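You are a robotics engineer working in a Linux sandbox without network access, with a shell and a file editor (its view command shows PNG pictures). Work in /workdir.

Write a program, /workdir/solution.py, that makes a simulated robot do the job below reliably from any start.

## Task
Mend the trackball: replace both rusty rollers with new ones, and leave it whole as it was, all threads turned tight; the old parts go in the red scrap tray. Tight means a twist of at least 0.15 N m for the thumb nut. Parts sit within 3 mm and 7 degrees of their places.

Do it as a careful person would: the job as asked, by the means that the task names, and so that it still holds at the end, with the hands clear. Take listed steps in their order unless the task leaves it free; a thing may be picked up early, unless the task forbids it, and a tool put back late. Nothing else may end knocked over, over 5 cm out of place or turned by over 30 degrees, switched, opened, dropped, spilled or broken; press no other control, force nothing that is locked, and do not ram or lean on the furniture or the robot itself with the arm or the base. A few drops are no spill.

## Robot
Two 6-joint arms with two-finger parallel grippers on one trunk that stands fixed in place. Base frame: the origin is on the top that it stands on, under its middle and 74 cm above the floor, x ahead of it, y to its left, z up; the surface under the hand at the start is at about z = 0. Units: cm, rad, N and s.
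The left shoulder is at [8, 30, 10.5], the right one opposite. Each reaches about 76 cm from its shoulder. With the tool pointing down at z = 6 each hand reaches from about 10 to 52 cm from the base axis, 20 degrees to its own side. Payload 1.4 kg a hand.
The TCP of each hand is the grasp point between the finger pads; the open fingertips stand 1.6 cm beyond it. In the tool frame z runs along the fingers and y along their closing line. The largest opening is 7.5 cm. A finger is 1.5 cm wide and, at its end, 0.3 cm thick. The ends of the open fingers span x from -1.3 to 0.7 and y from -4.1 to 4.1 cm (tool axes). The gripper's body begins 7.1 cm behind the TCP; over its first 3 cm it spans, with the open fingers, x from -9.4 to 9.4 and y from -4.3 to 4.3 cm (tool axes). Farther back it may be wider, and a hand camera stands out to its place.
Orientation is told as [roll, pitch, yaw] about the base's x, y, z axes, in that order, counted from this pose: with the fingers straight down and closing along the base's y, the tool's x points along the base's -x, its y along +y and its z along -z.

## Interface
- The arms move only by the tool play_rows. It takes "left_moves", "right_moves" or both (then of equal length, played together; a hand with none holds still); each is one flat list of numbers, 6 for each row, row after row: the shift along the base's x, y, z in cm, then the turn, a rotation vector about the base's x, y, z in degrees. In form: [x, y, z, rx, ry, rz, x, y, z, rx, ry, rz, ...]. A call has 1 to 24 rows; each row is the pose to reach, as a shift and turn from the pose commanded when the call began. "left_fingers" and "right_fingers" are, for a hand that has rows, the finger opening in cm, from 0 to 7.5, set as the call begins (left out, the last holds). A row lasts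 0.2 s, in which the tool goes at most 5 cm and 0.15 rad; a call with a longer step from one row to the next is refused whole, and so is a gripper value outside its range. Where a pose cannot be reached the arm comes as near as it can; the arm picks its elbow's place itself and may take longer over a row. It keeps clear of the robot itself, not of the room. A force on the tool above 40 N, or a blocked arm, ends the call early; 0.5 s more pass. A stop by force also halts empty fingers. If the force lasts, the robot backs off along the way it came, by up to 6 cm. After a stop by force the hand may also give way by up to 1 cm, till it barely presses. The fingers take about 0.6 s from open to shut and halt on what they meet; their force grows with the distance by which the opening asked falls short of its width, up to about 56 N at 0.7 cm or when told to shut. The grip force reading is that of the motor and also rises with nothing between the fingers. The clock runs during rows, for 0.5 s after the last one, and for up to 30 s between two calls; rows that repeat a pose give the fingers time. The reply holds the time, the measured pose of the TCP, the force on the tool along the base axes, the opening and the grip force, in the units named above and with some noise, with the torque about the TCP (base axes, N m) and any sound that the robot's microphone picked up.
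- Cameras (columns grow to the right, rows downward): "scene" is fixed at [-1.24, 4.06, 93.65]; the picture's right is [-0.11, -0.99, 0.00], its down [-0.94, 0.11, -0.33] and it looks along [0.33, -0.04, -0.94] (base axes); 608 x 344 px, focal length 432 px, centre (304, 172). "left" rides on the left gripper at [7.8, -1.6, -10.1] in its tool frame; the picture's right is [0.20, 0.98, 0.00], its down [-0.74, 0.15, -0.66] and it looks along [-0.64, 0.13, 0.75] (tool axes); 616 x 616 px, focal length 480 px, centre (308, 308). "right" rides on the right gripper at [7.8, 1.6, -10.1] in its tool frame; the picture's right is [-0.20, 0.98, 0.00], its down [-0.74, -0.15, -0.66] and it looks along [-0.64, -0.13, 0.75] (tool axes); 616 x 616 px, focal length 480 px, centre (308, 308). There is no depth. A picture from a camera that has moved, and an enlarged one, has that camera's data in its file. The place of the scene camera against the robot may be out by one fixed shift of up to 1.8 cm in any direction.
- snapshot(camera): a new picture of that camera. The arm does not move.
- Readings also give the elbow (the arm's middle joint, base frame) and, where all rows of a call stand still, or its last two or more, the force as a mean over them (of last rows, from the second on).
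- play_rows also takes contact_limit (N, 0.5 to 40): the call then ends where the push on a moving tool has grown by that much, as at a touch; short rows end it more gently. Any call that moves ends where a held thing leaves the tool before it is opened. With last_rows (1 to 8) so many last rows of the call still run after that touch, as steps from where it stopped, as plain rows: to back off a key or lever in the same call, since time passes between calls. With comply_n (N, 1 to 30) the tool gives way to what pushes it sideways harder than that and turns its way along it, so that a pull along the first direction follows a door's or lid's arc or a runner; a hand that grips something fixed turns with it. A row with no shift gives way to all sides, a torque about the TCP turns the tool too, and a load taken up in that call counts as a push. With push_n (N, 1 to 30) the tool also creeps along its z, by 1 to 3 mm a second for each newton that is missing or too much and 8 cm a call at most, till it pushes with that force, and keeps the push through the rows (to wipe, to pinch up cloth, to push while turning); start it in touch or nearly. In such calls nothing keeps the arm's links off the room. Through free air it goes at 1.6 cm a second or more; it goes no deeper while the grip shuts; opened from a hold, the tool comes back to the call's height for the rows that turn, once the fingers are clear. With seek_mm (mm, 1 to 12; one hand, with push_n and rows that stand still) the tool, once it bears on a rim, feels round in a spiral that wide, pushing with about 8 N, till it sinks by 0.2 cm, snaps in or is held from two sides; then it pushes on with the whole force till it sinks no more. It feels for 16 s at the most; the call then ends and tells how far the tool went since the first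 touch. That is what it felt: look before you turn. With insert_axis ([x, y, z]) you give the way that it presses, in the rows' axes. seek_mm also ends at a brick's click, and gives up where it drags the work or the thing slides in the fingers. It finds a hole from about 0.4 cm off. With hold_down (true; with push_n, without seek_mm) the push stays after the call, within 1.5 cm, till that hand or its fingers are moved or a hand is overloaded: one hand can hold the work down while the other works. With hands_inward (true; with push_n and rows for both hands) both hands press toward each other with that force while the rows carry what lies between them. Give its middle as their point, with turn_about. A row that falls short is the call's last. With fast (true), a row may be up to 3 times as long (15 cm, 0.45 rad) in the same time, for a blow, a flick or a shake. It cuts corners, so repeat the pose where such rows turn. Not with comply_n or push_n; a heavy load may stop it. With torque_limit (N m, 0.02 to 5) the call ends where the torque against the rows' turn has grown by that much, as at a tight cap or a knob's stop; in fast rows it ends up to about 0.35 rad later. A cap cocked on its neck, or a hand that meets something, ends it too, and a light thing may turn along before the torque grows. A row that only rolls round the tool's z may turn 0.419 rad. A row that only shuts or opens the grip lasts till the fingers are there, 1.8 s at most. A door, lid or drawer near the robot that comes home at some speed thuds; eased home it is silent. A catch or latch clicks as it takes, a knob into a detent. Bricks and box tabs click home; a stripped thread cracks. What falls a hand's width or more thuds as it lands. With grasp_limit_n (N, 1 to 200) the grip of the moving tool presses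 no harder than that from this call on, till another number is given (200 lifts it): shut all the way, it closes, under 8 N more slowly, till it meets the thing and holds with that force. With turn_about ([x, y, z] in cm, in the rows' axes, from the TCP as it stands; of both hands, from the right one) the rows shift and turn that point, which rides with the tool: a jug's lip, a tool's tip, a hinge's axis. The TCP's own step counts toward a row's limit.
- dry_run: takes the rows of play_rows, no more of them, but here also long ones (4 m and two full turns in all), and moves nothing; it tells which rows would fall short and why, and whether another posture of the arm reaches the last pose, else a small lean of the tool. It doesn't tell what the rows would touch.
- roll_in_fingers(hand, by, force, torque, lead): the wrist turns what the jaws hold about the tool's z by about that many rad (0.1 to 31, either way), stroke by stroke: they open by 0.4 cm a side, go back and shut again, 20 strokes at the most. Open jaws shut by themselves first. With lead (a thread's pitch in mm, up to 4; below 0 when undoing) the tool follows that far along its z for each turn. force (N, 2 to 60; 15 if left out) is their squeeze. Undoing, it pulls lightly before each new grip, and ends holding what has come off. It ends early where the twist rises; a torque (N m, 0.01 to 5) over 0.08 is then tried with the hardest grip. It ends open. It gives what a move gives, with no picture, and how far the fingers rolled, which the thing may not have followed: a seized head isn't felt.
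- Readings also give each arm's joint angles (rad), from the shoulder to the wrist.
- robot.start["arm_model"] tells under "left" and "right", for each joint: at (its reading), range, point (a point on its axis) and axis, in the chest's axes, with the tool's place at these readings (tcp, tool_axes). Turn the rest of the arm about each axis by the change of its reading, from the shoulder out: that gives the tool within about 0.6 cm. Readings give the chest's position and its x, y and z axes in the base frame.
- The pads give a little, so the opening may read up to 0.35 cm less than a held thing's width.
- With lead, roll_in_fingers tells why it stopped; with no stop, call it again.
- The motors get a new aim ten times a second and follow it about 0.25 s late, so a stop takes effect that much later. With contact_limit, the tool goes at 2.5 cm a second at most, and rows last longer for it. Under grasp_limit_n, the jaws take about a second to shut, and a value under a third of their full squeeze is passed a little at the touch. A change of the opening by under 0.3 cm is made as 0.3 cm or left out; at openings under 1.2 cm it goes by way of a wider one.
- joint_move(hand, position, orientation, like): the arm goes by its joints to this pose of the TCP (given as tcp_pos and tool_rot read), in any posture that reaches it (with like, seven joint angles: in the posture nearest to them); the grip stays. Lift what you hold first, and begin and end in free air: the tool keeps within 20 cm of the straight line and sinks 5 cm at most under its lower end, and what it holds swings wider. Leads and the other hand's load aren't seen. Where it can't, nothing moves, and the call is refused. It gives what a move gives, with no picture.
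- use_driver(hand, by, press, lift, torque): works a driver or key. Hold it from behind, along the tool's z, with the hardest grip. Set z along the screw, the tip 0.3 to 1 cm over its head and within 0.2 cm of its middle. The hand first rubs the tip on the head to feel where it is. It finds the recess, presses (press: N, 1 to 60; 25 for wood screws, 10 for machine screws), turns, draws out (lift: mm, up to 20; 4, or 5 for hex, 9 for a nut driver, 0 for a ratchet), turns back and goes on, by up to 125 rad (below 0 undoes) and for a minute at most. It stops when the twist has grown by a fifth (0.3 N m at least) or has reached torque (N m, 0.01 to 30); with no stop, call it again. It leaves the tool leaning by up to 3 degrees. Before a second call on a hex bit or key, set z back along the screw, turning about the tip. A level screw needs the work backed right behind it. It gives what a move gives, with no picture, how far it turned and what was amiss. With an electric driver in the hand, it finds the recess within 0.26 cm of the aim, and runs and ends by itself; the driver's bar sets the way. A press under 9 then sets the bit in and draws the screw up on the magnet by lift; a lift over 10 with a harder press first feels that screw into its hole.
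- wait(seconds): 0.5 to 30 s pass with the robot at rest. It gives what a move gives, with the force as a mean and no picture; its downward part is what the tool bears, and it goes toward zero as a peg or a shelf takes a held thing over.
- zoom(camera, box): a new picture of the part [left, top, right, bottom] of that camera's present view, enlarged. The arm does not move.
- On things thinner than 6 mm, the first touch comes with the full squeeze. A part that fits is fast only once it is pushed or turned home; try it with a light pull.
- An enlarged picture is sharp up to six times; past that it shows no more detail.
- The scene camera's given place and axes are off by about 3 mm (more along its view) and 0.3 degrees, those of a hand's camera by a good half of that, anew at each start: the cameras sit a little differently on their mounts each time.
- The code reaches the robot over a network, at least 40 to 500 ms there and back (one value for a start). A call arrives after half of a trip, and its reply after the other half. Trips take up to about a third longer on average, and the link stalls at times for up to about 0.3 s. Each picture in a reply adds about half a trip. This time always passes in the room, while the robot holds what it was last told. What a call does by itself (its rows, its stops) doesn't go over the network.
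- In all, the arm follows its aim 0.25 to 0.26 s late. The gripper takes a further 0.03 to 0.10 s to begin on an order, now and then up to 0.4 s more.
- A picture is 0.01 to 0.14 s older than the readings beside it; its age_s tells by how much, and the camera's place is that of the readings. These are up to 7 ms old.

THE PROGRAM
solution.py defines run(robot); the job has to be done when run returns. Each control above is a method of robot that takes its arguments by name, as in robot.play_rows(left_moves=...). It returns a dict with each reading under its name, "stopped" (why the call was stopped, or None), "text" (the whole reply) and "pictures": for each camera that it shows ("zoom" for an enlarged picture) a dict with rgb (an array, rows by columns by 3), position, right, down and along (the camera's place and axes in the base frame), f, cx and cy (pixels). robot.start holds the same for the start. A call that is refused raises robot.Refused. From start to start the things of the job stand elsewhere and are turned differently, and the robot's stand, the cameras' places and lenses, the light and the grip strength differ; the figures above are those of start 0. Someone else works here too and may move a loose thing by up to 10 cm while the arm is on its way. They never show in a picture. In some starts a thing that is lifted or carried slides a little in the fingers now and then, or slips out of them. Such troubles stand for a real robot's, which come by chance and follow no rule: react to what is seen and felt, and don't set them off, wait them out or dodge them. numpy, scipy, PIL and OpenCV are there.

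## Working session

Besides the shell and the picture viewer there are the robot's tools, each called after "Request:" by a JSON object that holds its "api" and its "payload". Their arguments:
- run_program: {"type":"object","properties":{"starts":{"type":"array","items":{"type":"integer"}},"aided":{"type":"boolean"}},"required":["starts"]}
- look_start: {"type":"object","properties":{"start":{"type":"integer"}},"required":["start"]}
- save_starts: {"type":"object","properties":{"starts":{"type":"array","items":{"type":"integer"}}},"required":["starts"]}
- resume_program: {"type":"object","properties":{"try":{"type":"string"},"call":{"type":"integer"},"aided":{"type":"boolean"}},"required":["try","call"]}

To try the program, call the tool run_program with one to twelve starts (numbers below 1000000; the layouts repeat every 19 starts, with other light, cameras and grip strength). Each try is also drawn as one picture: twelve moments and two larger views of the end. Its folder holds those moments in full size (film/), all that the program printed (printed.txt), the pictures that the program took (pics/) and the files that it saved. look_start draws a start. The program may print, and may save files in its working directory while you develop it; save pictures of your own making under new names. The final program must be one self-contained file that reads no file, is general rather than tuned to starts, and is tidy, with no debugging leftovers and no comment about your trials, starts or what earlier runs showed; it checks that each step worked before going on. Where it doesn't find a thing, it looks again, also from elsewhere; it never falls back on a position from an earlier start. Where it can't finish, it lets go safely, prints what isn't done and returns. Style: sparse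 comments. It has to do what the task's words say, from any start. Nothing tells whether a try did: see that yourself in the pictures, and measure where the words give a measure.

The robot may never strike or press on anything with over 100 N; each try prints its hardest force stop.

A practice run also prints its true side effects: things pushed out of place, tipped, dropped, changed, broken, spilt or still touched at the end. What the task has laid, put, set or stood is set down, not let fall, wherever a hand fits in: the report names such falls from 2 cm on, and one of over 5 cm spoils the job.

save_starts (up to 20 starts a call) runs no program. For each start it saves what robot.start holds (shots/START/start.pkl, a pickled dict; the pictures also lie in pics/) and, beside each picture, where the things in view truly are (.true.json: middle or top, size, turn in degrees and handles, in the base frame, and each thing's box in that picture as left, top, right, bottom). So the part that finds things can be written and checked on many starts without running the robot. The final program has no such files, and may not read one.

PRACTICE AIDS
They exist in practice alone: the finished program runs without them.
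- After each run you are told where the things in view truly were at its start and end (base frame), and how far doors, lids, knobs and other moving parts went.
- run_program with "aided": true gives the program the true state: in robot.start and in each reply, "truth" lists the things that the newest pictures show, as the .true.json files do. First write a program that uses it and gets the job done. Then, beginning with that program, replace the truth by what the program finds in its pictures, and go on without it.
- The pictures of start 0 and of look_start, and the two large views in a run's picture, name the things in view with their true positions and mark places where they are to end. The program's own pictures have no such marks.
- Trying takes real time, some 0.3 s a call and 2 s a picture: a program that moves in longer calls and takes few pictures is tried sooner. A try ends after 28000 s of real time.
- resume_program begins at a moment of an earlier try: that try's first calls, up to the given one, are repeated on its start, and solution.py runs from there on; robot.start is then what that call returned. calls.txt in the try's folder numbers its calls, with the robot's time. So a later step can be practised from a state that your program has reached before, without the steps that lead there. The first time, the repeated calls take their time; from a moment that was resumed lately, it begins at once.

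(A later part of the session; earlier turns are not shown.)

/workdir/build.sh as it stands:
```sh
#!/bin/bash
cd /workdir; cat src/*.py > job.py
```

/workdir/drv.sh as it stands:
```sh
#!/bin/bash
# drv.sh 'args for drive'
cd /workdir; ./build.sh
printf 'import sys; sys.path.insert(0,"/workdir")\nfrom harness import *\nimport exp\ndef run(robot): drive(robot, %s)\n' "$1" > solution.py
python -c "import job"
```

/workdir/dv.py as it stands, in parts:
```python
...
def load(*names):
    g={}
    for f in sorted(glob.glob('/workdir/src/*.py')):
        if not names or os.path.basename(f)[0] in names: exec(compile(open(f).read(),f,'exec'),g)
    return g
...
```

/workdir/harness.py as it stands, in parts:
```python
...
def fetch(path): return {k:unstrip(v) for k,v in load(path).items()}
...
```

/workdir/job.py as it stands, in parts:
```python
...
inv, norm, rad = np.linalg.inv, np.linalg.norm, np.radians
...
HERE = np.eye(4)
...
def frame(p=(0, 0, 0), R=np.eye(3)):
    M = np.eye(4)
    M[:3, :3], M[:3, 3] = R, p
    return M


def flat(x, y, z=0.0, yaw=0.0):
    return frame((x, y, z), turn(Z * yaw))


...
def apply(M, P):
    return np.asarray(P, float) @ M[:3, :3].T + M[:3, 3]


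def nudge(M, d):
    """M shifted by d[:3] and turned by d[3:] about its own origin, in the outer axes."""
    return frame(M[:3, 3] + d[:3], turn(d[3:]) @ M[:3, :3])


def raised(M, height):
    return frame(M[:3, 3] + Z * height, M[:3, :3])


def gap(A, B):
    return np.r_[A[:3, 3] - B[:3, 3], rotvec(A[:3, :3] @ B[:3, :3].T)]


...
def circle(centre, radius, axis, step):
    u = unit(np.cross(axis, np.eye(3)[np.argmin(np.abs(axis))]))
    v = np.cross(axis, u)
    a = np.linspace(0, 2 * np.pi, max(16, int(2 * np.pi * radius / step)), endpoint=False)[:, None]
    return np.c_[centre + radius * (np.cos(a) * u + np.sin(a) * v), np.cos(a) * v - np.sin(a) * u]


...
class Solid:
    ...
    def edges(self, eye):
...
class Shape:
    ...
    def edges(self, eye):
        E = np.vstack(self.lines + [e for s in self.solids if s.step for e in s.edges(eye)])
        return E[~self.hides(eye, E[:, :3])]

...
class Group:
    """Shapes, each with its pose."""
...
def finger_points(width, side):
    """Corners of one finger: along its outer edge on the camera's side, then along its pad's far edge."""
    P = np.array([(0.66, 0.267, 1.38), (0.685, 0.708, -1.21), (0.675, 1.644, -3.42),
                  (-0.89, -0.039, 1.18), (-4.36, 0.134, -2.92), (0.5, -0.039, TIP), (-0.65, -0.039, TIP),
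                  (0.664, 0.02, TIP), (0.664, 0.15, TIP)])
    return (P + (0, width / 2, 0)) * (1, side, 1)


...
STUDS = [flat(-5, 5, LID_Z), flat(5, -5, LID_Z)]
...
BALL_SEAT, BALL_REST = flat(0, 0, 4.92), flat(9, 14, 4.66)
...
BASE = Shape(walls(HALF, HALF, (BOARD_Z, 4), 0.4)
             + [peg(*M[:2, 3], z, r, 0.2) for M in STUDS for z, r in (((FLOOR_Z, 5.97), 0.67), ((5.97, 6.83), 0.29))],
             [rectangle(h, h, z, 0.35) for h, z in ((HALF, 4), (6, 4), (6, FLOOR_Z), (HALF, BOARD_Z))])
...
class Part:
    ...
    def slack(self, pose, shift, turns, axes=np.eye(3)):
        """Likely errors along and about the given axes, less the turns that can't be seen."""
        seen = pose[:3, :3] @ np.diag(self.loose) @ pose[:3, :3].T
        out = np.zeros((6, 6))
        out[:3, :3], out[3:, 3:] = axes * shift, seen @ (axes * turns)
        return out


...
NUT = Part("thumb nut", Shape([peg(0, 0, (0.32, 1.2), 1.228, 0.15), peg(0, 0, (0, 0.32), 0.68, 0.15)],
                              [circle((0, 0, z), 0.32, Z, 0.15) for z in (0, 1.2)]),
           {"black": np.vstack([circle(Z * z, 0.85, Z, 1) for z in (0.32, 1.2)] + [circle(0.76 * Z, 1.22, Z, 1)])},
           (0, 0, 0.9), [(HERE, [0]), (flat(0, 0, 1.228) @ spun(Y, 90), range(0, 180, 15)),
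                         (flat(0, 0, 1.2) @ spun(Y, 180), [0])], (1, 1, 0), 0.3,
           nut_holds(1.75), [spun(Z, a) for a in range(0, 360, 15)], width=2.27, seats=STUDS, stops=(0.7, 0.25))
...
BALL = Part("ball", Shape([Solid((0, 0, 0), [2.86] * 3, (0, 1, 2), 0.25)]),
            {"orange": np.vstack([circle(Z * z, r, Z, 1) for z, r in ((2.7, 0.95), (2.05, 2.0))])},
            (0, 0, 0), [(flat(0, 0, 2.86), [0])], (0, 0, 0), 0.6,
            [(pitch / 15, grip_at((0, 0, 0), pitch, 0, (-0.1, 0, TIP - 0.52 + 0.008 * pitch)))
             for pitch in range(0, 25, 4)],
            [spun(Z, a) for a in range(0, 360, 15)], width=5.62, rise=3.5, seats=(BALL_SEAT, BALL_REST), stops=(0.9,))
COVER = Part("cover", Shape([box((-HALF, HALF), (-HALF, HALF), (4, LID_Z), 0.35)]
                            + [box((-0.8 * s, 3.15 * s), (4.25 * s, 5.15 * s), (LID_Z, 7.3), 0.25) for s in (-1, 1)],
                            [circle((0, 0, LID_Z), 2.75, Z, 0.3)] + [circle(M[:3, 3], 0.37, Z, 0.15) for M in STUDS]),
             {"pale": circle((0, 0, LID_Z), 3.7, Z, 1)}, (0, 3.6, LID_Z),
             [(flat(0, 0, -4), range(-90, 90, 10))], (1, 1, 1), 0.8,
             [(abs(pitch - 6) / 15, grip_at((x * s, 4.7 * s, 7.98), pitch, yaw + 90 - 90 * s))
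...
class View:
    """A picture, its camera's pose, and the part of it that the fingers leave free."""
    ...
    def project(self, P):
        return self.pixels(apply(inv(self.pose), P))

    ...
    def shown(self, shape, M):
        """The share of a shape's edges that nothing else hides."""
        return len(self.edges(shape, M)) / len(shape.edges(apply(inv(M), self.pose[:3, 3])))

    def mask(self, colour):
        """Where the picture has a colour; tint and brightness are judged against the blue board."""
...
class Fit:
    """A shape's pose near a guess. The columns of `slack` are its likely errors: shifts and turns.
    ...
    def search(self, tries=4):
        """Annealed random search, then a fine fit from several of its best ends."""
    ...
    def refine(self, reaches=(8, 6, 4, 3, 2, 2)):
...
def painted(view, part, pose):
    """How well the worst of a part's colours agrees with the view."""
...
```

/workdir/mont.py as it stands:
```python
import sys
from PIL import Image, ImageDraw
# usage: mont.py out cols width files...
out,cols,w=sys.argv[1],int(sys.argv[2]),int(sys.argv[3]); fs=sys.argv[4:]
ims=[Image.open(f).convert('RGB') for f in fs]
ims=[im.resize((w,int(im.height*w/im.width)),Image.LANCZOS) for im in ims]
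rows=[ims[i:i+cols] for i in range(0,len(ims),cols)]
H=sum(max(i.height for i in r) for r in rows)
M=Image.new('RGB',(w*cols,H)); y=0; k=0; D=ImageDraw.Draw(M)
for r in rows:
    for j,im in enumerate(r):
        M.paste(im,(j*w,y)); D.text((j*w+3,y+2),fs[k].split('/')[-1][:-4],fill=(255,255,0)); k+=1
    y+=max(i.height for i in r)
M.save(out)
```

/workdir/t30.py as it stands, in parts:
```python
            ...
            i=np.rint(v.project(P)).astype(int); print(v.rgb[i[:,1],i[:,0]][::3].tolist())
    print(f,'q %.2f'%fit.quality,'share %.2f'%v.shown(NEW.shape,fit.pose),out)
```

View /workdir/v/a.png

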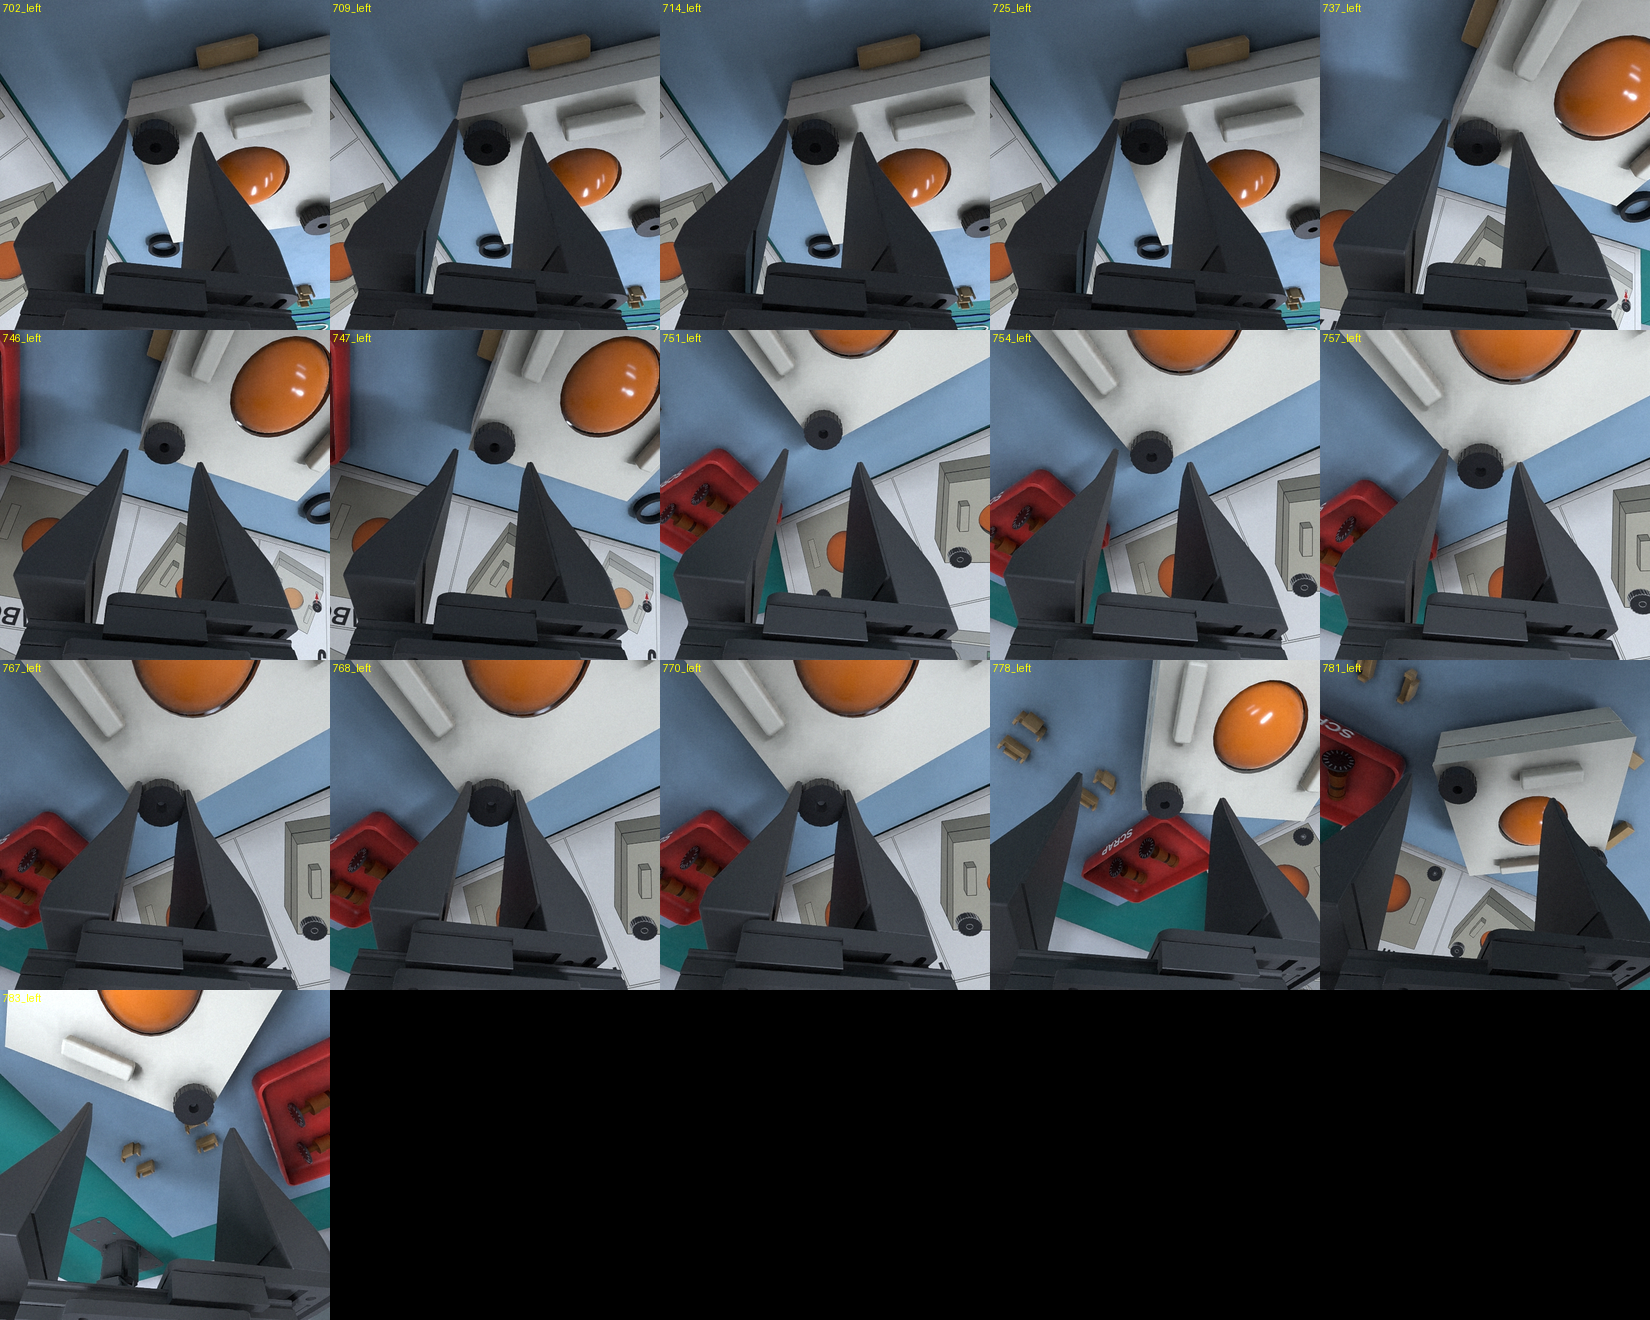

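```bash
cd /workdir; cat show.py dv.py | head -70; cat > t32.py <<'E'
import json,sys,cv2,numpy as np
from job import *
import job
np.set_printoptions(precision=2,suppress=True,linewidth=170)
def pic(p):
    d=json.load(open(p+'.json')); d['rgb']=cv2.imread(p+'.png')[:,:,::-1].copy(); return d
def block(view,mount,width):
    pose=view.pose; view.pose=mount; view.free[int(0.78*view.size[1]):]=0
    for side in (-1,1):
        P=finger_points(width,side)
        heel=np.array([(0.7,2.3,-5),(0.7,0,-5),(-5.5,0,-5),(0.7,2.3,-7),(0.7,0,-7),(-5.5,0,-7)])
        heel=(heel+(0,width/2,0))*(1,side,1)
        view.block(P[[0,1,3,4,5,6,7,8]]); view.block(np.vstack([P[[1,2,4,7]],heel]))
    view.pose=pose
def draw(view,items,name):
    im=cv2.resize(view.rgb[:,:,::-1],None,fx=2,fy=2,interpolation=cv2.INTER_CUBIC)
    for (s,M),c in items:
        E=view.edges(s,M)
        for u in view.project(apply(M,E[:,:3])): cv2.circle(im,tuple(np.rint(u*2+.5).astype(int).tolist()),1,c,-1)
    cv2.imwrite(name,im)
for run,name,xy,hand in (('055_start307','084_right',(36.3,2.6),-1),('055_start307','078_right',(36.3,2.6),-1),('055_start300','746_left',(31.3,7.6),1),('055_start300','747_left',(31.3,7.6),1)):
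    v=View(pic('runs/%s/pics/%s'%(run,name)))
    mount=frame((7.8,-1.6*hand,-10.1),np.c_[(0.2*hand,.98,0),(-.74,.15*hand,-.66),(-.64,.13*hand,.75)])
    u,_,w=np.linalg.svd(mount[:3,:3]); mount[:3,:3]=u@w
    block(v,mount,3.72)
    v.pose=flat(-xy[0],-xy[1])@v.pose
    case=Group([(BASE,HERE),(COVER.shape,HERE),(BALL.shape,BALL_SEAT),(NUT.shape,STUDS[0])])
    v.screens=Group([])
    best=None
    for k in range(6):
        g=nudge(HERE,np.random.default_rng(k).normal(size=6)*np.r_[.5,.5,.5,.03,.03,.03])
        f=Fit([v],case,g,np.r_[.8,.8,.8,.05,.05,.05]).search()
        if not best or f.quality>best.quality: best=f
    v.pose=inv(best.pose)@v.pose
    f=Fit([v],case,HERE,np.r_[.2,.2,.2,.02,.02,.02]).refine(); v.pose=inv(f.pose)@v.pose
    print(name,'case',f.quality,f.count,'sd',np.sqrt(np.diag(f.covariance)))
    v.screens=Group([(BASE,HERE),(COVER.shape,HERE),(BALL.shape,BALL_SEAT)])
    out=[]
    for z in (0,0.3):
        g=raised(STUDS[1],z)
        f=Fit([v],NUT.shape,g,np.array([0.03,0.03,0.2,0.01,0.01,1e-3])).search()
        print('  gauge',z,'q %.2f n %d'%(f.quality,f.count),gap(f.pose,STUDS[1]),'paint %.2f'%painted(v,NUT,f.pose),'share %.2f'%v.shown(NUT.shape,f.pose))
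        h=Fit([v],NUT.shape,g,NUT.slack(g,(.35,.35,.25),np.array([.2,.2,.3])/2.5)).search()
        print('  locate',z,'q %.2f n %d'%(h.quality,h.count),gap(h.pose,STUDS[1]),'paint %.2f'%painted(v,NUT,h.pose))
    draw(v,[((NUT.shape,f.pose),(0,255,0)),((NUT.shape,h.pose),(0,0,255)),((COVER.shape,HERE),(255,0,255))],'v/g_%s.png'%name)
    cv2.imwrite('v/m_%s.png'%name,v.mask('black').astype(np.uint8)*255)
E
python t32.py; python mont.py v/a.png 2 800 v/g_084_right.png v/g_746_left.png v/m_084_right.png v/m_746_left.png
```

```text
from harness import *
import glob
# show.py run n1 n2 ... [w=..] [crop=l,t,r,b]
run=glob.glob('/workdir/runs/'+sys.argv[1]+'*')[0]; o=dict(a.split('=') for a in sys.argv[2:] if '=' in a); ims=[]
for n in [a for a in sys.argv[2:] if '=' not in a]:
  for f in sorted(glob.glob(run+'/k%04d_*.pkl'%int(n)))[:1]:
    d=fetch(f); v=d['view']; items=[tuple(i) for i in d['items']]
    v.screens=job.Group([])
    if 'raw' in o: items=[]
    elif len(items)>1: items=[items[0],(job.Group(items[1:]),job.HERE)]
    im=dv.overlay(v,items,2,tuple(map(int,o['crop'].split(','))) if 'crop' in o else (0,0,616,480),rad=float(o.get('rad',1.2)))
    ims.append(dv.label(cv2.resize(im,None,fx=int(o.get('w',500))/im.shape[1],fy=int(o.get('w',500))/im.shape[1],interpolation=cv2.INTER_AREA),os.path.basename(f)[1:-4]))
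dv.save('/workdir/v/a.png',dv.tile(ims,min(len(ims),int(o.get('c',3)))))
import pickle,glob,json,time,sys,os
def load(*names):
    g={}
    for f in sorted(glob.glob('/workdir/src/*.py')):
        if not names or os.path.basename(f)[0] in names: exec(compile(open(f).read(),f,'exec'),g)
    return g
import cv2, numpy as np
def overlay(view,items,s=2,crop=None,rad=.9):
    im=cv2.resize(view.rgb,None,fx=s,fy=s,interpolation=cv2.INTER_CUBIC)
    cols=[(0,255,0),(255,0,255),(255,255,0),(0,255,255),(255,0,0)]
    for k,(shape,M) in enumerate(items):
        E=view.edges(shape,M)
        for u in view.project(E[:,:3]@M[:3,:3].T+M[:3,3]):
            cv2.circle(im,tuple(((u+.5)*s*16-8).astype(int)),int(16*rad),cols[k%5],-1,cv2.LINE_AA,4)
    cs,_=cv2.findContours(cv2.resize(1-view.free,None,fx=s,fy=s,interpolation=cv2.INTER_NEAREST),cv2.RETR_LIST,cv2.CHAIN_APPROX_NONE)
    cv2.drawContours(im,cs,-1,(255,0,0),1)
    if crop is not None: im=im[int(crop[1]*s):int(crop[3]*s),int(crop[0]*s):int(crop[2]*s)]
    return im
def save(n,im): cv2.imwrite(n,np.ascontiguousarray(im[...,::-1]))
def tile(ims,cols,w=None):
    if w: ims=[cv2.resize(i,(w,int(i.shape[0]*w/i.shape[1])),interpolation=cv2.INTER_AREA) for i in ims]
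    h=max(i.shape[0] for i in ims); w=max(i.shape[1] for i in ims)
    M=np.zeros((h*((len(ims)+cols-1)//cols),w*cols,3),np.uint8)
    for k,i in enumerate(ims): M[k//cols*h:k//cols*h+i.shape[0],k%cols*w:k%cols*w+i.shape[1]]=i
    return M
def label(im,t):
    im=np.ascontiguousarray(im); cv2.putText(im,t,(4,16),cv2.FONT_HERSHEY_SIMPLEX,.5,(0,0,0),3); cv2.putText(im,t,(4,16),cv2.FONT_HERSHEY_SIMPLEX,.5,(255,255,0),1); return im
np.set_printoptions(precision=2,suppress=True,linewidth=170)
def plot(series,w=560,h=170,title=''):
    im=np.full((h,w,3),255,np.uint8); cols=[(0,0,0),(220,0,0),(0,140,0),(0,0,220),(200,0,200),(0,160,160)]
    lo=min(np.min(s) for s in series); hi=max(np.max(s) for s in series)+1e-9
    for k,s in enumerate(series):
        P=np.c_[np.linspace(5,w-5,len(s)),h-5-(np.array(s)-lo)/(hi-lo)*(h-25)].astype(np.int32)
        cv2.polylines(im,[P],False,cols[k%6],1,cv2.LINE_AA)
        for p in P: cv2.circle(im,tuple(p),2,cols[k%6],-1)
    cv2.putText(im,'%s [%.3g, %.3g]'%(title,lo,hi),(4,14),cv2.FONT_HERSHEY_SIMPLEX,.45,(0,0,0),1); return im
def bundle(g,build,p0,sig,obs,reaches=(4,3,2,2,2),verbose=True):
    """obs: list of [view, pose, slack(6), extra]; build(params, extra)->Shape. Edge points are matched by index."""
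    nudge,apply,inv=g['nudge'],g['apply'],np.linalg.inv
    names=list(p0); p=np.array([p0[k] for k in names],float); P0=p.copy(); s=np.array([sig.get(k,.1) if isinstance(sig,dict) else sig for k in names])
    G0=[o[1].copy() for o in obs]; U=[np.zeros(6) for o in obs]
    def alledges(sh,eye): return np.vstack(sh.lines+[e for so in sh.solids if so.step for e in so.edges(eye)])
    for reach in reaches:
        S=np.diag(1/s**2); b=-(p-P0)/s**2; keep=[]; qs=[]
        for i,o in enumerate(obs):
            v,M,sl,ex=o; eye=apply(inv(M),v.pose[:3,3]); sh=build(dict(zip(names,p)),ex); E=alledges(sh,eye)
            ok=v.shows(v.project(apply(M,E[:,:3])))
            if sh.solids: ok&=~sh.hides(eye,E[:,:3])
            for other,N in v.screens: ok&=~other.hides(apply(inv(N),v.pose[:3,3]),apply(inv(N)@M,E[:,:3]))
            if ok.sum()<5: keep.append(None); continue
            uv,n=v.normals(E[ok],M); d,w=v.offsets(uv,n,reach); qs.append(np.mean(w*np.exp(-.5*(d/1.2)**2)))
            Jp=[]
            for k in range(len(p)):
                for eps in (1e-5,-1e-5):
                    pp=p.copy(); pp[k]+=eps; E2=alledges(build(dict(zip(names,pp)),ex),eye)
                    if len(E2)==len(E): break
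                Jp.append(((v.project(apply(M,E2[ok,:3]))-uv)*n).sum(1)/eps if len(E2)==len(E) else 0*d)
084_right case 0.48938993085647303 161 sd [0.05 0.05 0.05 0.01 0.01 0.01]
  gauge 0 q 0.74 n 103 [ 0.01  0.    0.2   0.    0.   -0.  ] paint 1.00 share 1.00
  locate 0 q 0.74 n 103 [0.01 0.01 0.2  0.01 0.01 0.  ] paint 1.00
  gauge 0.3 q 0.74 n 103 [ 0.01  0.01  0.21  0.    0.   -0.  ] paint 1.00 share 1.00
  locate 0.3 q 0.76 n 103 [-0.03  0.05  0.25  0.01  0.01  0.  ] paint 1.00
078_right case 0.49749829877085294 163 sd [0.05 0.05 0.05 0.01 0.01 0.01]
  gauge 0 q 0.74 n 103 [ 0.01  0.    0.14  0.    0.   -0.  ] paint 1.00 share 1.00
  locate 0 q 0.75 n 103 [0.01 0.02 0.15 0.01 0.01 0.  ] paint 1.00
  gauge 0.3 q 0.74 n 103 [ 0.01  0.01  0.15  0.    0.   -0.  ] paint 1.00 share 1.00
  locate 0.3 q 0.76 n 103 [-0.03  0.07  0.21  0.02  0.01  0.  ] paint 1.00
746_left case 0.630522835542993 275 sd [0.04 0.03 0.04 0.   0.01 0.  ]
  gauge 0 q 0.71 n 103 [ 0.   -0.02 -0.11  0.    0.   -0.  ] paint 0.96 share 1.00
  locate 0 q 0.77 n 102 [-0.07 -0.06 -0.01  0.01  0.03  0.  ] paint 0.96
  gauge 0.3 q 0.71 n 103 [-0.01 -0.03 -0.08  0.    0.   -0.  ] paint 0.96 share 1.00
  locate 0.3 q 0.76 n 102 [-0.12 -0.08  0.07  0.01  0.03  0.  ] paint 0.96
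747_left case 0.622842466802575 275 sd [0.04 0.03 0.04 0.   0.01 0.  ]
  gauge 0 q 0.72 n 103 [ 0.   -0.03 -0.11  0.    0.   -0.  ] paint 1.00 share 1.00
  locate 0 q 0.78 n 102 [-0.08 -0.05 -0.    0.01  0.02  0.  ] paint 1.00
  gauge 0.3 q 0.72 n 103 [-0.01 -0.03 -0.08  0.    0.    0.  ] paint 1.00 share 1.00
  locate 0.3 q 0.77 n 102 [-0.13 -0.07  0.08  0.01  0.03  0.  ] paint 1.00
```

View /workdir/v/a.png

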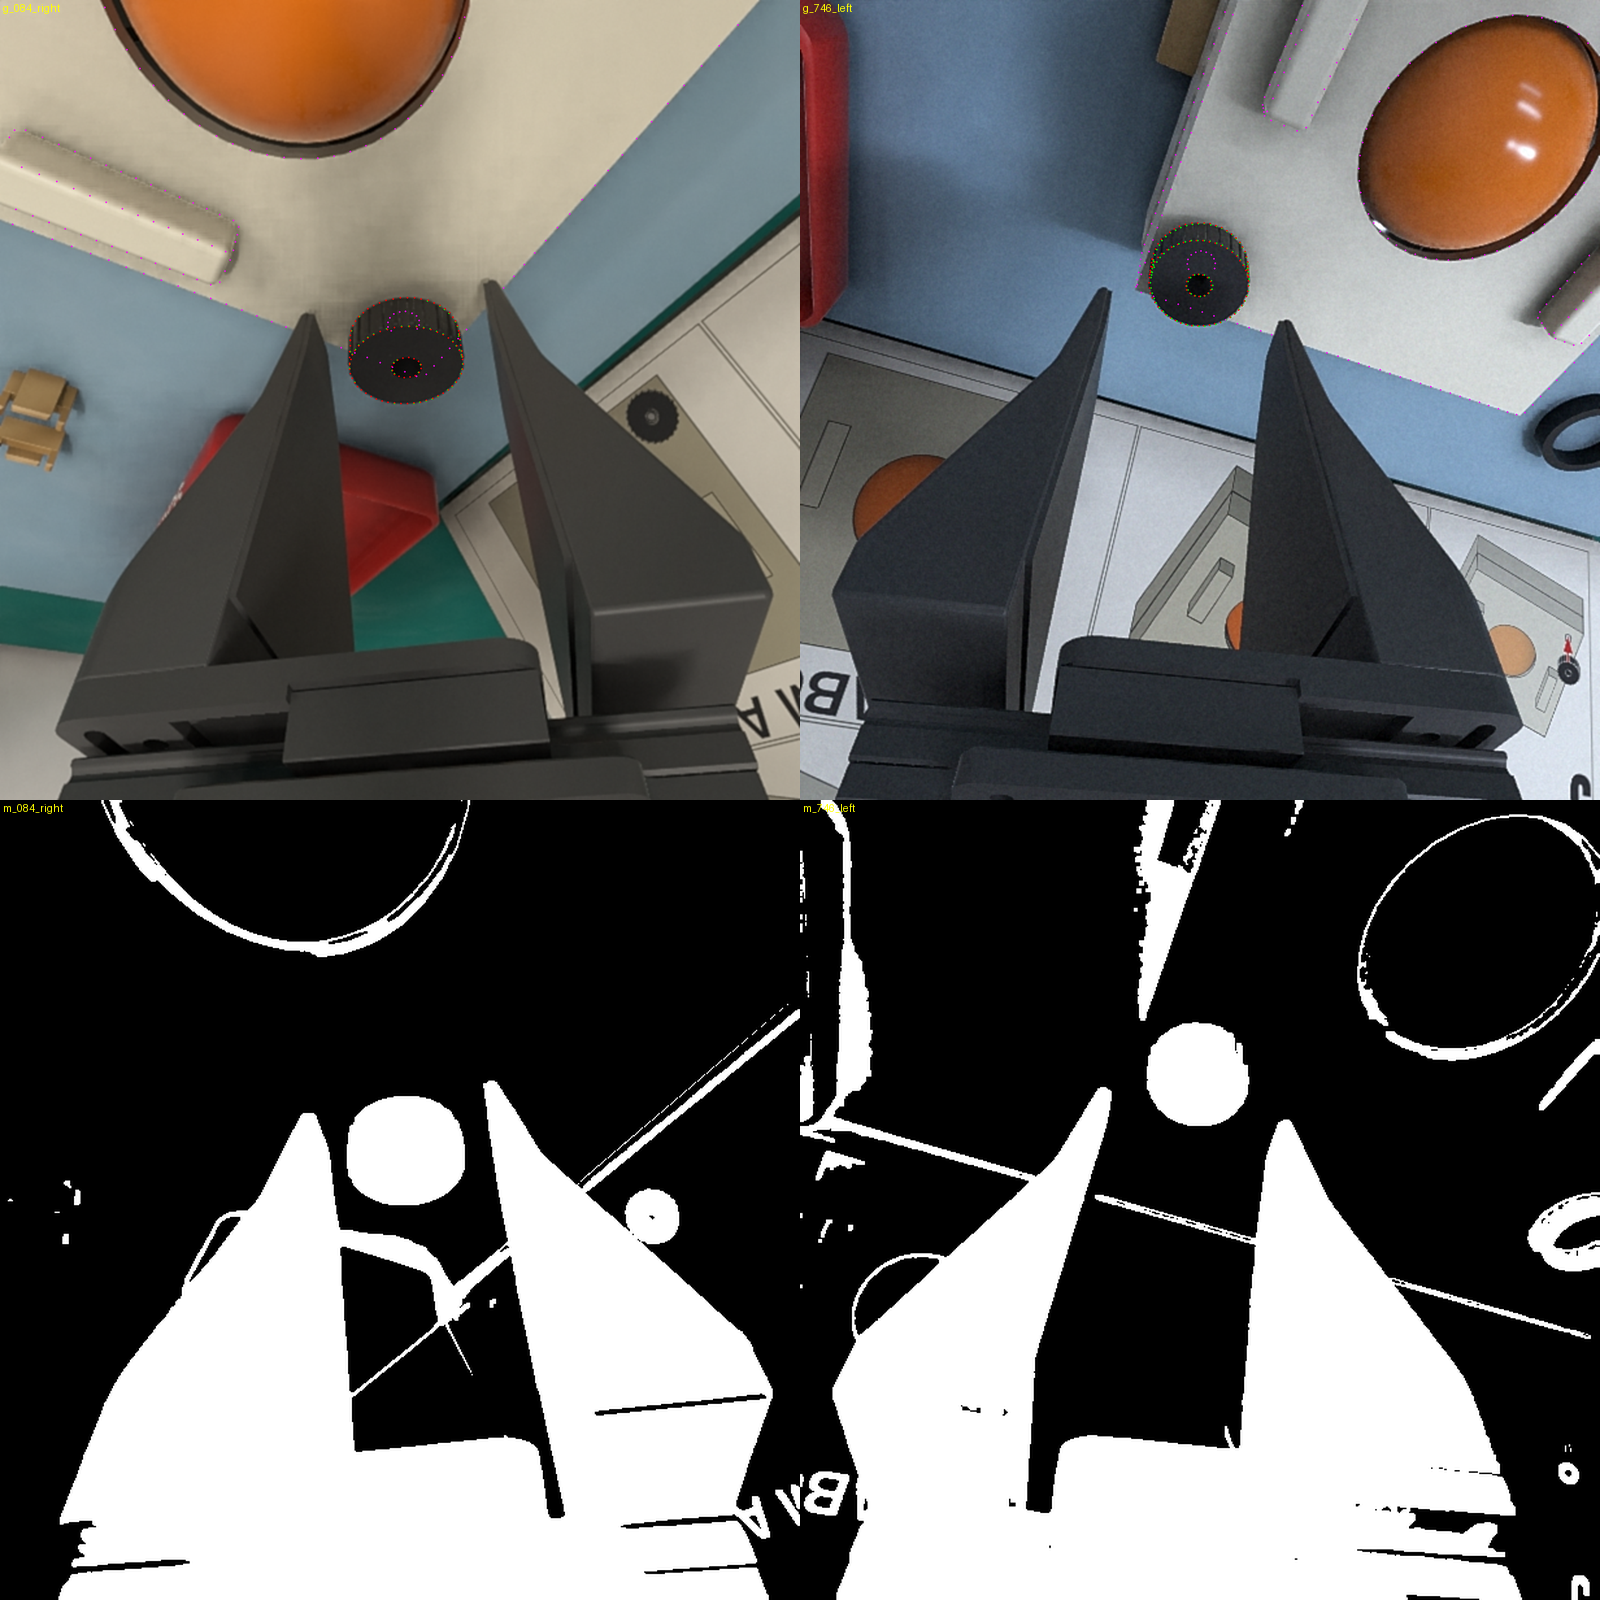

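```bash
cd /workdir; cat > t33.py <<'E'
from harness import *
from job import *
import glob,multiprocessing as mp
def one(f):
    try: d=fetch(f)
    except Exception as e: return None
    v=d['view']; s,M=d['items'][0]
    g=Fit([v],NUT.shape,M,np.array([0.03,0.03,0.2,0.01,0.01,1e-3])).search()
    h=Fit([v],NUT.shape,M,NUT.slack(M,(.35,.35,.25),np.array([.2,.2,.3])/2.5)).search()
    e=gap(h.pose,M)
    return f,g.quality,h.quality,norm(e[:2]),norm(e[3:5]),e
if __name__=='__main__':
    fs=sorted(sum([glob.glob('/workdir/runs/%s*/k*_gauge.pkl'%a) for a in sys.argv[1:]],[]))
    R=[r for r in mp.Pool(6).map(one,fs) if r]
    A=np.array([r[1:5] for r in R]); print(len(A)); print(np.percentile(A,[0,1,5,25,50,75,95,99,100],axis=0))
    for r in sorted(R,key=lambda r:r[1])[:12]: print(r[0][14:],np.array(r[1:5]),r[5])
    print()
    for r in sorted(R,key=lambda r:-r[3])[:12]: print(r[0][14:],np.array(r[1:5]),r[5])
E
nproc; time OMP_NUM_THREADS=1 python t33.py 054 052; ./drv.sh ""; cat solution.py
```

```text
2
581
[[0.45 0.62 0.   0.  ]
 [0.49 0.64 0.   0.01]
 [0.59 0.67 0.01 0.01]
 [0.67 0.72 0.03 0.01]
 [0.7  0.73 0.05 0.02]
 [0.73 0.76 0.08 0.02]
 [0.77 0.8  0.14 0.03]
 [0.79 0.81 0.22 0.03]
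 [0.8  0.83 0.23 0.03]]
052_start136/k0104_gauge.pkl [0.45 0.75 0.22 0.03] [ 0.1  -0.19 -0.22  0.02  0.02  0.  ]
052_start136/k0093_gauge.pkl [0.45 0.77 0.22 0.03] [ 0.14 -0.17 -0.24  0.02  0.02  0.  ]
052_start136/k0062_gauge.pkl [0.47 0.76 0.22 0.03] [ 0.14 -0.17 -0.16  0.02  0.02  0.  ]
052_start136/k0067_gauge.pkl [0.47 0.76 0.23 0.03] [ 0.15 -0.18 -0.18  0.01  0.02  0.  ]
052_start136/k0071_gauge.pkl [0.48 0.77 0.23 0.03] [ 0.15 -0.17 -0.18  0.02  0.03  0.  ]
052_start130/k0143_gauge.pkl [0.48 0.78 0.14 0.02] [0.07 0.11 0.06 0.02 0.01 0.  ]
052_start136/k0082_gauge.pkl [0.49 0.77 0.22 0.03] [ 0.14 -0.17 -0.18  0.01  0.02  0.  ]
052_start136/k0087_gauge.pkl [0.49 0.77 0.22 0.03] [ 0.14 -0.17 -0.16  0.02  0.02  0.  ]
052_start136/k0077_gauge.pkl [0.49 0.74 0.2  0.03] [ 0.12 -0.15 -0.15  0.02  0.03  0.  ]
052_start132/k0584_gauge.pkl [0.5  0.8  0.12 0.02] [-0.07 -0.1   0.01  0.01  0.02  0.  ]
052_start136/k0057_gauge.pkl [0.5  0.76 0.22 0.03] [ 0.14 -0.17 -0.18  0.01  0.02  0.  ]
052_start130/k0152_gauge.pkl [0.51 0.8  0.13 0.02] [0.09 0.09 0.03 0.02 0.01 0.  ]

052_start136/k0067_gauge.pkl [0.47 0.76 0.23 0.03] [ 0.15 -0.18 -0.18  0.01  0.02  0.  ]
052_start136/k0071_gauge.pkl [0.48 0.77 0.23 0.03] [ 0.15 -0.17 -0.18  0.02  0.03  0.  ]
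052_start136/k0082_gauge.pkl [0.49 0.77 0.22 0.03] [ 0.14 -0.17 -0.18  0.01  0.02  0.  ]
052_start136/k0093_gauge.pkl [0.45 0.77 0.22 0.03] [ 0.14 -0.17 -0.24  0.02  0.02  0.  ]
052_start136/k0057_gauge.pkl [0.5  0.76 0.22 0.03] [ 0.14 -0.17 -0.18  0.01  0.02  0.  ]
052_start136/k0062_gauge.pkl [0.47 0.76 0.22 0.03] [ 0.14 -0.17 -0.16  0.02  0.02  0.  ]
052_start136/k0104_gauge.pkl [0.45 0.75 0.22 0.03] [ 0.1  -0.19 -0.22  0.02  0.02  0.  ]
052_start136/k0087_gauge.pkl [0.49 0.77 0.22 0.03] [ 0.14 -0.17 -0.16  0.02  0.02  0.  ]
052_start136/k0052_gauge.pkl [0.55 0.76 0.2  0.03] [ 0.12 -0.16 -0.2   0.01  0.03  0.  ]
054_start606065/k0069_gauge.pkl [0.57 0.79 0.2  0.02] [ 0.15 -0.14 -0.16  0.01  0.01  0.  ]
054_start606065/k0078_gauge.pkl [0.58 0.79 0.2  0.02] [ 0.14 -0.14 -0.15  0.01  0.02  0.  ]
052_start136/k0077_gauge.pkl [0.49 0.74 0.2  0.03] [ 0.12 -0.15 -0.15  0.02  0.03  0.  ]
import sys; sys.path.insert(0,"/workdir")
from harness import *
import exp
def run(robot): drive(robot, )
real	2m36.294s
user	4m12.182s
sys	0m2.748s
```

Request:
{"api": "run_program", "payload": {"starts": [307,300], "aided": false}}

```text
start 307: the program ran to its end; ended at 1011 s after 793 calls; force stops 0; side effects: none; picture: runs/056_start307/film.png
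truly, at the start (base frame, cm): new roller middle [23.8, 1.6, 2.4], turned 78.0 degrees; new roller middle [25.5, -26.7, 2.4], turned -58.0 degrees; ball middle [36.3, 2.6, 4.9], turned -90.0 degrees; trackball cover middle [36.3, 2.6, 5.7], turned -90.0 degrees; thumb nut middle [31.3, 7.6, 6.9], turned -90.0 degrees; thumb nut middle [41.3, -2.4, 6.9], turned -90.0 degrees; red scrap tray top [44.8, -20.4, 1.8], turned 90.0 degrees; scrap tray middle [44.8, -20.4, 2.7], turned -90.0 degrees; monitor plug middle [35.1, 50.3, 0.6], turned -90.0 degrees; monitor plug middle [35.1, 54.5, 0.6], turned -90.0 degrees; trackball base middle [36.3, 2.6, 4.2], turned -90.0 degrees; trackball project board middle [36.3, 2.6, 1.6], turned -90.0 degrees; patch lead middle [25.5, 52.5, 0.3]; phono plug middle [34.8, 57.3, 0.6], turned -90.0 degrees; trackball leaflet middle [62.4, 3.5, 13.3], turned -91.0 degrees; phono plug middle [34.8, 61.5, 0.6], turned -90.0 degrees
truly, at the end (base frame, cm): ball middle [36.3, 2.6, 4.9], turned -44.0 degrees; trackball cover middle [36.2, 2.5, 5.7], turned -90.0 degrees; thumb nut middle [31.3, 7.6, 6.9], turned 77.0 degrees; thumb nut middle [41.2, -2.5, 6.9], turned -53.0 degrees; rusty roller middle [44.5, -23.5, 2.9], turned 179.0 degrees; rusty roller middle [44.7, -17.4, 2.9], turned 179.0 degrees; red scrap tray top [44.8, -20.4, 1.8], turned 90.0 degrees; patch lead middle [25.5, 59.4, 0.3]; scrap tray middle [44.8, -20.4, 2.7], turned -90.0 degrees; phono plug middle [34.8, 61.5, 0.6], turned -90.0 degrees; trackball base middle [36.2, 2.6, 4.2], turned -90.0 degrees; trackball project board middle [36.3, 2.6, 1.6], turned -90.0 degrees
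end step 19 calls 793 sim 1010 wall 1672 cpu 109

start 300: the program ran to its end; ended at 937 s after 677 calls; force stops 0; side effects: none; picture: runs/056_start300/film.png
truly, at the start (base frame, cm): new roller middle [32.9, 18.6, 2.4], turned -33.0 degrees; new roller middle [11.6, 8.2, 1.1], turned -146.0 degrees; ball middle [31.3, 7.6, 4.9], turned -90.0 degrees; trackball cover middle [31.3, 7.6, 5.7], turned -90.0 degrees; thumb nut middle [26.3, 12.6, 6.9], turned -90.0 degrees; thumb nut middle [36.3, 2.6, 6.9], turned -90.0 degrees; red scrap tray top [39.8, -15.4, 1.8], turned 90.0 degrees; scrap tray middle [39.8, -15.4, 2.7], turned -90.0 degrees; trackball base middle [31.3, 7.6, 4.2], turned -90.0 degrees; trackball project board middle [31.3, 7.6, 1.6], turned -90.0 degrees; trackball leaflet middle [56.9, 8.9, 13.3], turned -90.0 degrees; monitor plug middle [30.1, 55.3, 0.6], turned -90.0 degrees
truly, at the end (base frame, cm): new roller middle [30.6, 11.0, 3.6], turned 180.0 degrees; new roller middle [34.7, 6.9, 3.6], turned -90.0 degrees; ball middle [31.3, 7.7, 4.9], turned -90.0 degrees; trackball cover middle [31.4, 7.7, 5.7], turned -90.0 degrees; thumb nut middle [26.4, 12.7, 6.9], turned 71.0 degrees; thumb nut middle [36.3, 2.6, 6.9], turned 83.0 degrees; rusty roller middle [39.8, -18.5, 2.9], turned 180.0 degrees; rusty roller middle [39.9, -12.6, 2.9], turned 179.0 degrees; red scrap tray top [39.8, -15.4, 1.8], turned 90.0 degrees; monitor plug middle [30.1, 55.3, 0.6], turned -90.0 degrees; scrap tray middle [39.8, -15.4, 2.7], turned -90.0 degrees; trackball base middle [31.3, 7.6, 4.2], turned -90.0 degrees; trackball project board middle [31.3, 7.6, 1.6], turned -90.0 degrees; trackball leaflet middle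 [56.9, 8.9, 13.3], turned -90.0 degrees
end step 19 calls 677 sim 937 wall 1567 cpu 130
```

```bash
cd /workdir; grep -h "gauge\|STEP \(6\|7\|16\|17\)" runs/056_start307/trace.txt | cut -c1-150; echo; grep -h "gauge\|STEP \(6\|7\|16\|17\)" runs/056_start300/trace.txt | tail -8| cut -c1-150;  OMP_NUM_THREADS=1 python t33.py 056
```

```text
#33 STEP 6 taking the nuts off
#36   gauge 0.000 -> -0.009 case 0.70/207[0.11 -0.03 -0.01 -0.0 -0.0 -0.1] ar 0.76/117[-0.00 0.01 0.02 -0.1 -0.1 0.1]
#41   gauge -0.009 -> 0.001 case 0.55/109[0.01 -0.03 -0.26 -0.2 0.2 -0.0] ar 0.68/166[0.01 -0.01 -0.01 0.2 0.0 0.0]
#45   gauge 0.049 -> 0.089 case 0.59/109[-0.02 -0.03 -0.20 -0.2 0.2 0.1] ar 0.69/143[0.01 -0.01 -0.02 0.0 0.0 0.1]
#48   gauge 0.136 -> 0.096 case 0.57/109[0.01 0.01 -0.19 -0.1 0.2 0.1] ar 0.69/167[0.00 -0.00 -0.01 0.0 0.0 -0.0]
#53   gauge 0.144 -> 0.089 case 0.58/108[-0.00 -0.03 -0.18 -0.2 0.2 0.0] ar 0.69/161[-0.01 0.00 0.00 0.0 0.0 -0.1]
#58   gauge 0.136 -> 0.178 case 0.60/109[0.01 0.02 -0.15 -0.1 0.1 0.1] ar 0.68/160[0.01 -0.01 -0.01 -0.0 0.0 0.0]
#63   gauge 0.225 -> 0.209 case 0.58/113[0.09 0.08 -0.08 0.1 -0.1 0.1] ar 0.68/178[0.01 -0.00 -0.01 0.0 -0.0 0.0]
#68   gauge 0.257 -> 0.257 case 0.59/110[0.02 -0.01 -0.13 -0.1 0.1 0.1] ar 0.68/181[-0.01 0.00 0.01 -0.0 0.0 -0.0]
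#73   gauge 0.305 -> 0.280 case 0.58/108[-0.00 -0.07 -0.15 -0.2 0.2 0.0] ar 0.67/180[-0.00 0.00 0.00 -0.0 0.0 -0.0]
#77   gauge 0.328 -> 0.092 case 0.49/103[-0.00 -0.02 -0.05 -0.0 0.1 -0.1]
#83   gauge 0.140 -> 0.341 case 0.55/108[-0.04 -0.12 -0.14 -0.3 0.3 0.1] ar 0.67/166[0.03 0.00 -0.02 -0.0 -0.1 0.2]
#88   gauge 0.388 -> 0.391 case 0.57/110[0.01 -0.05 -0.15 -0.2 0.2 0.1] ar 0.67/179[0.01 -0.00 -0.01 -0.0 -0.0 0.0]
#96   gauge 0.439 -> 0.499 case 0.61/109[-0.01 0.00 -0.01 -0.0 0.0 0.1] ar 0.66/180[0.01 -0.01 -0.02 0.0 -0.0 0.1]
#113 STEP 7 taking the nuts off
#116   gauge 0.000 -> -0.013 case 0.59/325[0.01 0.08 0.01 -0.0 -0.1 0.4] ar 0.68/164[0.01 0.02 -0.01 -0.1 0.1 -0.0]
#120   gauge -0.013 -> -0.047 case 0.60/245[-0.18 -0.04 -0.11 0.2 0.2 -0.1] ar 0.64/100[0.00 0.01 0.01 0.0 0.0 0.1]
#124   gauge 0.014 -> -0.051 case 0.54/252[-0.02 0.10 -0.10 0.2 0.2 0.6] ar 0.56/100[0.01 0.01 0.00 -0.0 0.1 0.0]
#129   gauge 0.009 -> 0.058 case 0.58/250[0.01 0.02 -0.05 0.1 0.1 0.0] ar 0.63/100[0.00 0.00 0.00 -0.0 0.1 -0.0]
#135   gauge 0.119 -> 0.102 case 0.58/252[0.02 0.06 -0.01 0.0 0.0 0.2] ar 0.63/112[0.00 0.00 0.00 -0.0 0.1 0.0]
#140   gauge 0.162 -> 0.177 case 0.59/253[-0.02 0.02 -0.07 0.1 0.1 -0.1] ar 0.64/115[-0.00 0.00 -0.00 -0.0 0.0 -0.0]
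#145   gauge 0.238 -> 0.221 case 0.59/252[0.04 -0.03 -0.08 0.0 0.0 0.1] ar 0.64/115[0.00 0.00 0.00 -0.0 0.0 0.0]
#150   gauge 0.281 -> 0.273 case 0.60/253[-0.04 0.08 -0.07 0.1 0.1 0.3] ar 0.66/112[0.01 0.00 0.00 -0.0 0.0 0.0]
#154   gauge 0.333 -> 0.343 case 0.59/255[-0.05 0.03 -0.07 0.1 0.1 0.1] ar 0.65/116[0.00 0.00 0.00 -0.0 0.0 0.0]
#164   gauge 0.403 -> 0.398 case 0.59/256[-0.06 0.00 -0.04 0.0 0.1 0.1] ar 0.65/124[0.00 0.00 0.00 -0.0 0.0 0.0]
#174   gauge 0.458 -> 0.444 case 0.58/257[-0.00 0.06 -0.03 0.0 0.1 0.4] ar 0.61/116[0.01 0.00 0.01 -0.0 0.0 0.1]
#502 STEP 16 turning the nuts on tight
#543   gauge 0.500 -> 0.515 case 0.53/326[0.05 -0.04 0.03 -0.0 -0.2 -0.3] ar 0.69/178[-0.03 0.01 0.03 -0.0 0.1 0.1]
#609   gauge 0.012 -> 0.094 case 0.55/387[0.03 -0.04 -0.00 -0.0 -0.1 -0.1] ar 0.70/63[-0.01 0.00 0.01 0.1 -0.0 -0.0]
#609 STEP 17 turning the nuts on tight
#665   gauge 0.514 -> 0.588 case 0.65/216[-0.01 0.01 0.09 0.1 -0.1 -0.1] ar 0.69/131[0.00 0.00 -0.00 -0.0 0.0 0.0]
#786   gauge 0.031 -> 0.021 case 0.58/349[-0.12 0.17 0.08 0.2 0.0 0.3] ar 0.61/165[0.00 -0.01 0.03 -0.0 -0.1 0.1]

#149   gauge 0.391 -> 0.398 case 0.60/245[-0.05 0.04 -0.01 0.1 0.1 0.1] ar 0.68/149[0.00 0.01 0.00 -0.1 0.0 0.0]
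#158   gauge 0.459 -> 0.464 case 0.60/244[-0.06 0.05 -0.02 0.1 0.1 0.1] ar 0.68/149[0.00 0.01 0.00 -0.1 0.0 -0.0]
#437 STEP 16 turning the nuts on tight
#473   gauge 0.500 -> 0.505 case 0.57/383[-0.06 -0.07 0.01 -0.1 0.0 -0.2] ar 0.64/202[-0.02 0.02 0.04 0.1 0.0 0.0]
#537   gauge 0.015 -> 0.033 case 0.57/360[0.01 -0.01 0.01 -0.0 -0.0 0.1] ar 0.61/68[-0.01 -0.00 0.01 0.1 -0.0 -0.0]
#537 STEP 17 turning the nuts on tight
#598   gauge 0.500 -> 0.478 case 0.72/105[-0.11 0.01 -0.15 0.2 0.3 -0.1] ar -
#669   gauge 0.007 -> -0.049 case 0.74/110[0.00 0.00 -0.05 0.1 0.0 -0.0] ar -
54
[[0.45 0.68 0.   0.01]
 [0.46 0.69 0.01 0.01]
 [0.5  0.69 0.01 0.01]
 [0.66 0.71 0.03 0.01]
 [0.68 0.73 0.06 0.02]
 [0.7  0.76 0.1  0.03]
 [0.78 0.8  0.22 0.03]
 [0.79 0.82 0.28 0.03]
 [0.79 0.82 0.31 0.03]]
056_start307/k0077_gauge.pkl [0.45 0.77 0.31 0.03] [ 0.17 -0.26 -0.1   0.01  0.03  0.  ]
056_start307/k0083_gauge.pkl [0.48 0.76 0.25 0.03] [ 0.13 -0.21 -0.18  0.02  0.02  0.  ]
056_start307/k0088_gauge.pkl [0.49 0.77 0.24 0.03] [ 0.14 -0.19 -0.18  0.02  0.02  0.  ]
056_start307/k0073_gauge.pkl [0.51 0.77 0.2  0.03] [ 0.11 -0.16 -0.18  0.02  0.02  0.  ]
056_start307/k0053_gauge.pkl [0.52 0.76 0.21 0.03] [ 0.11 -0.18 -0.17  0.02  0.02  0.  ]
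056_start307/k0041_gauge.pkl [0.52 0.76 0.18 0.03] [ 0.08 -0.16 -0.18  0.02  0.03  0.  ]
056_start307/k0068_gauge.pkl [0.53 0.76 0.19 0.03] [ 0.1  -0.16 -0.19  0.02  0.02  0.  ]
056_start307/k0063_gauge.pkl [0.54 0.77 0.19 0.03] [ 0.08 -0.17 -0.16  0.02  0.02  0.  ]
056_start307/k0045_gauge.pkl [0.54 0.77 0.15 0.03] [ 0.06 -0.14 -0.2   0.02  0.02  0.  ]
056_start307/k0096_gauge.pkl [0.56 0.76 0.17 0.03] [ 0.09 -0.14 -0.17  0.02  0.03  0.  ]
056_start307/k0048_gauge.pkl [0.56 0.76 0.18 0.03] [ 0.08 -0.16 -0.19  0.02  0.03  0.  ]
056_start307/k0058_gauge.pkl [0.59 0.76 0.15 0.03] [ 0.08 -0.13 -0.16  0.02  0.02  0.  ]

056_start307/k0077_gauge.pkl [0.45 0.77 0.31 0.03] [ 0.17 -0.26 -0.1   0.01  0.03  0.  ]
056_start307/k0083_gauge.pkl [0.48 0.76 0.25 0.03] [ 0.13 -0.21 -0.18  0.02  0.02  0.  ]
056_start307/k0088_gauge.pkl [0.49 0.77 0.24 0.03] [ 0.14 -0.19 -0.18  0.02  0.02  0.  ]
056_start307/k0053_gauge.pkl [0.52 0.76 0.21 0.03] [ 0.11 -0.18 -0.17  0.02  0.02  0.  ]
056_start307/k0073_gauge.pkl [0.51 0.77 0.2  0.03] [ 0.11 -0.16 -0.18  0.02  0.02  0.  ]
056_start307/k0068_gauge.pkl [0.53 0.76 0.19 0.03] [ 0.1  -0.16 -0.19  0.02  0.02  0.  ]
056_start307/k0063_gauge.pkl [0.54 0.77 0.19 0.03] [ 0.08 -0.17 -0.16  0.02  0.02  0.  ]
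056_start307/k0048_gauge.pkl [0.56 0.76 0.18 0.03] [ 0.08 -0.16 -0.19  0.02  0.03  0.  ]
056_start307/k0041_gauge.pkl [0.52 0.76 0.18 0.03] [ 0.08 -0.16 -0.18  0.02  0.03  0.  ]
056_start307/k0096_gauge.pkl [0.56 0.76 0.17 0.03] [ 0.09 -0.14 -0.17  0.02  0.03  0.  ]
056_start307/k0058_gauge.pkl [0.59 0.76 0.15 0.03] [ 0.08 -0.13 -0.16  0.02  0.02  0.  ]
056_start307/k0045_gauge.pkl [0.54 0.77 0.15 0.03] [ 0.06 -0.14 -0.2   0.02  0.02  0.  ]
```

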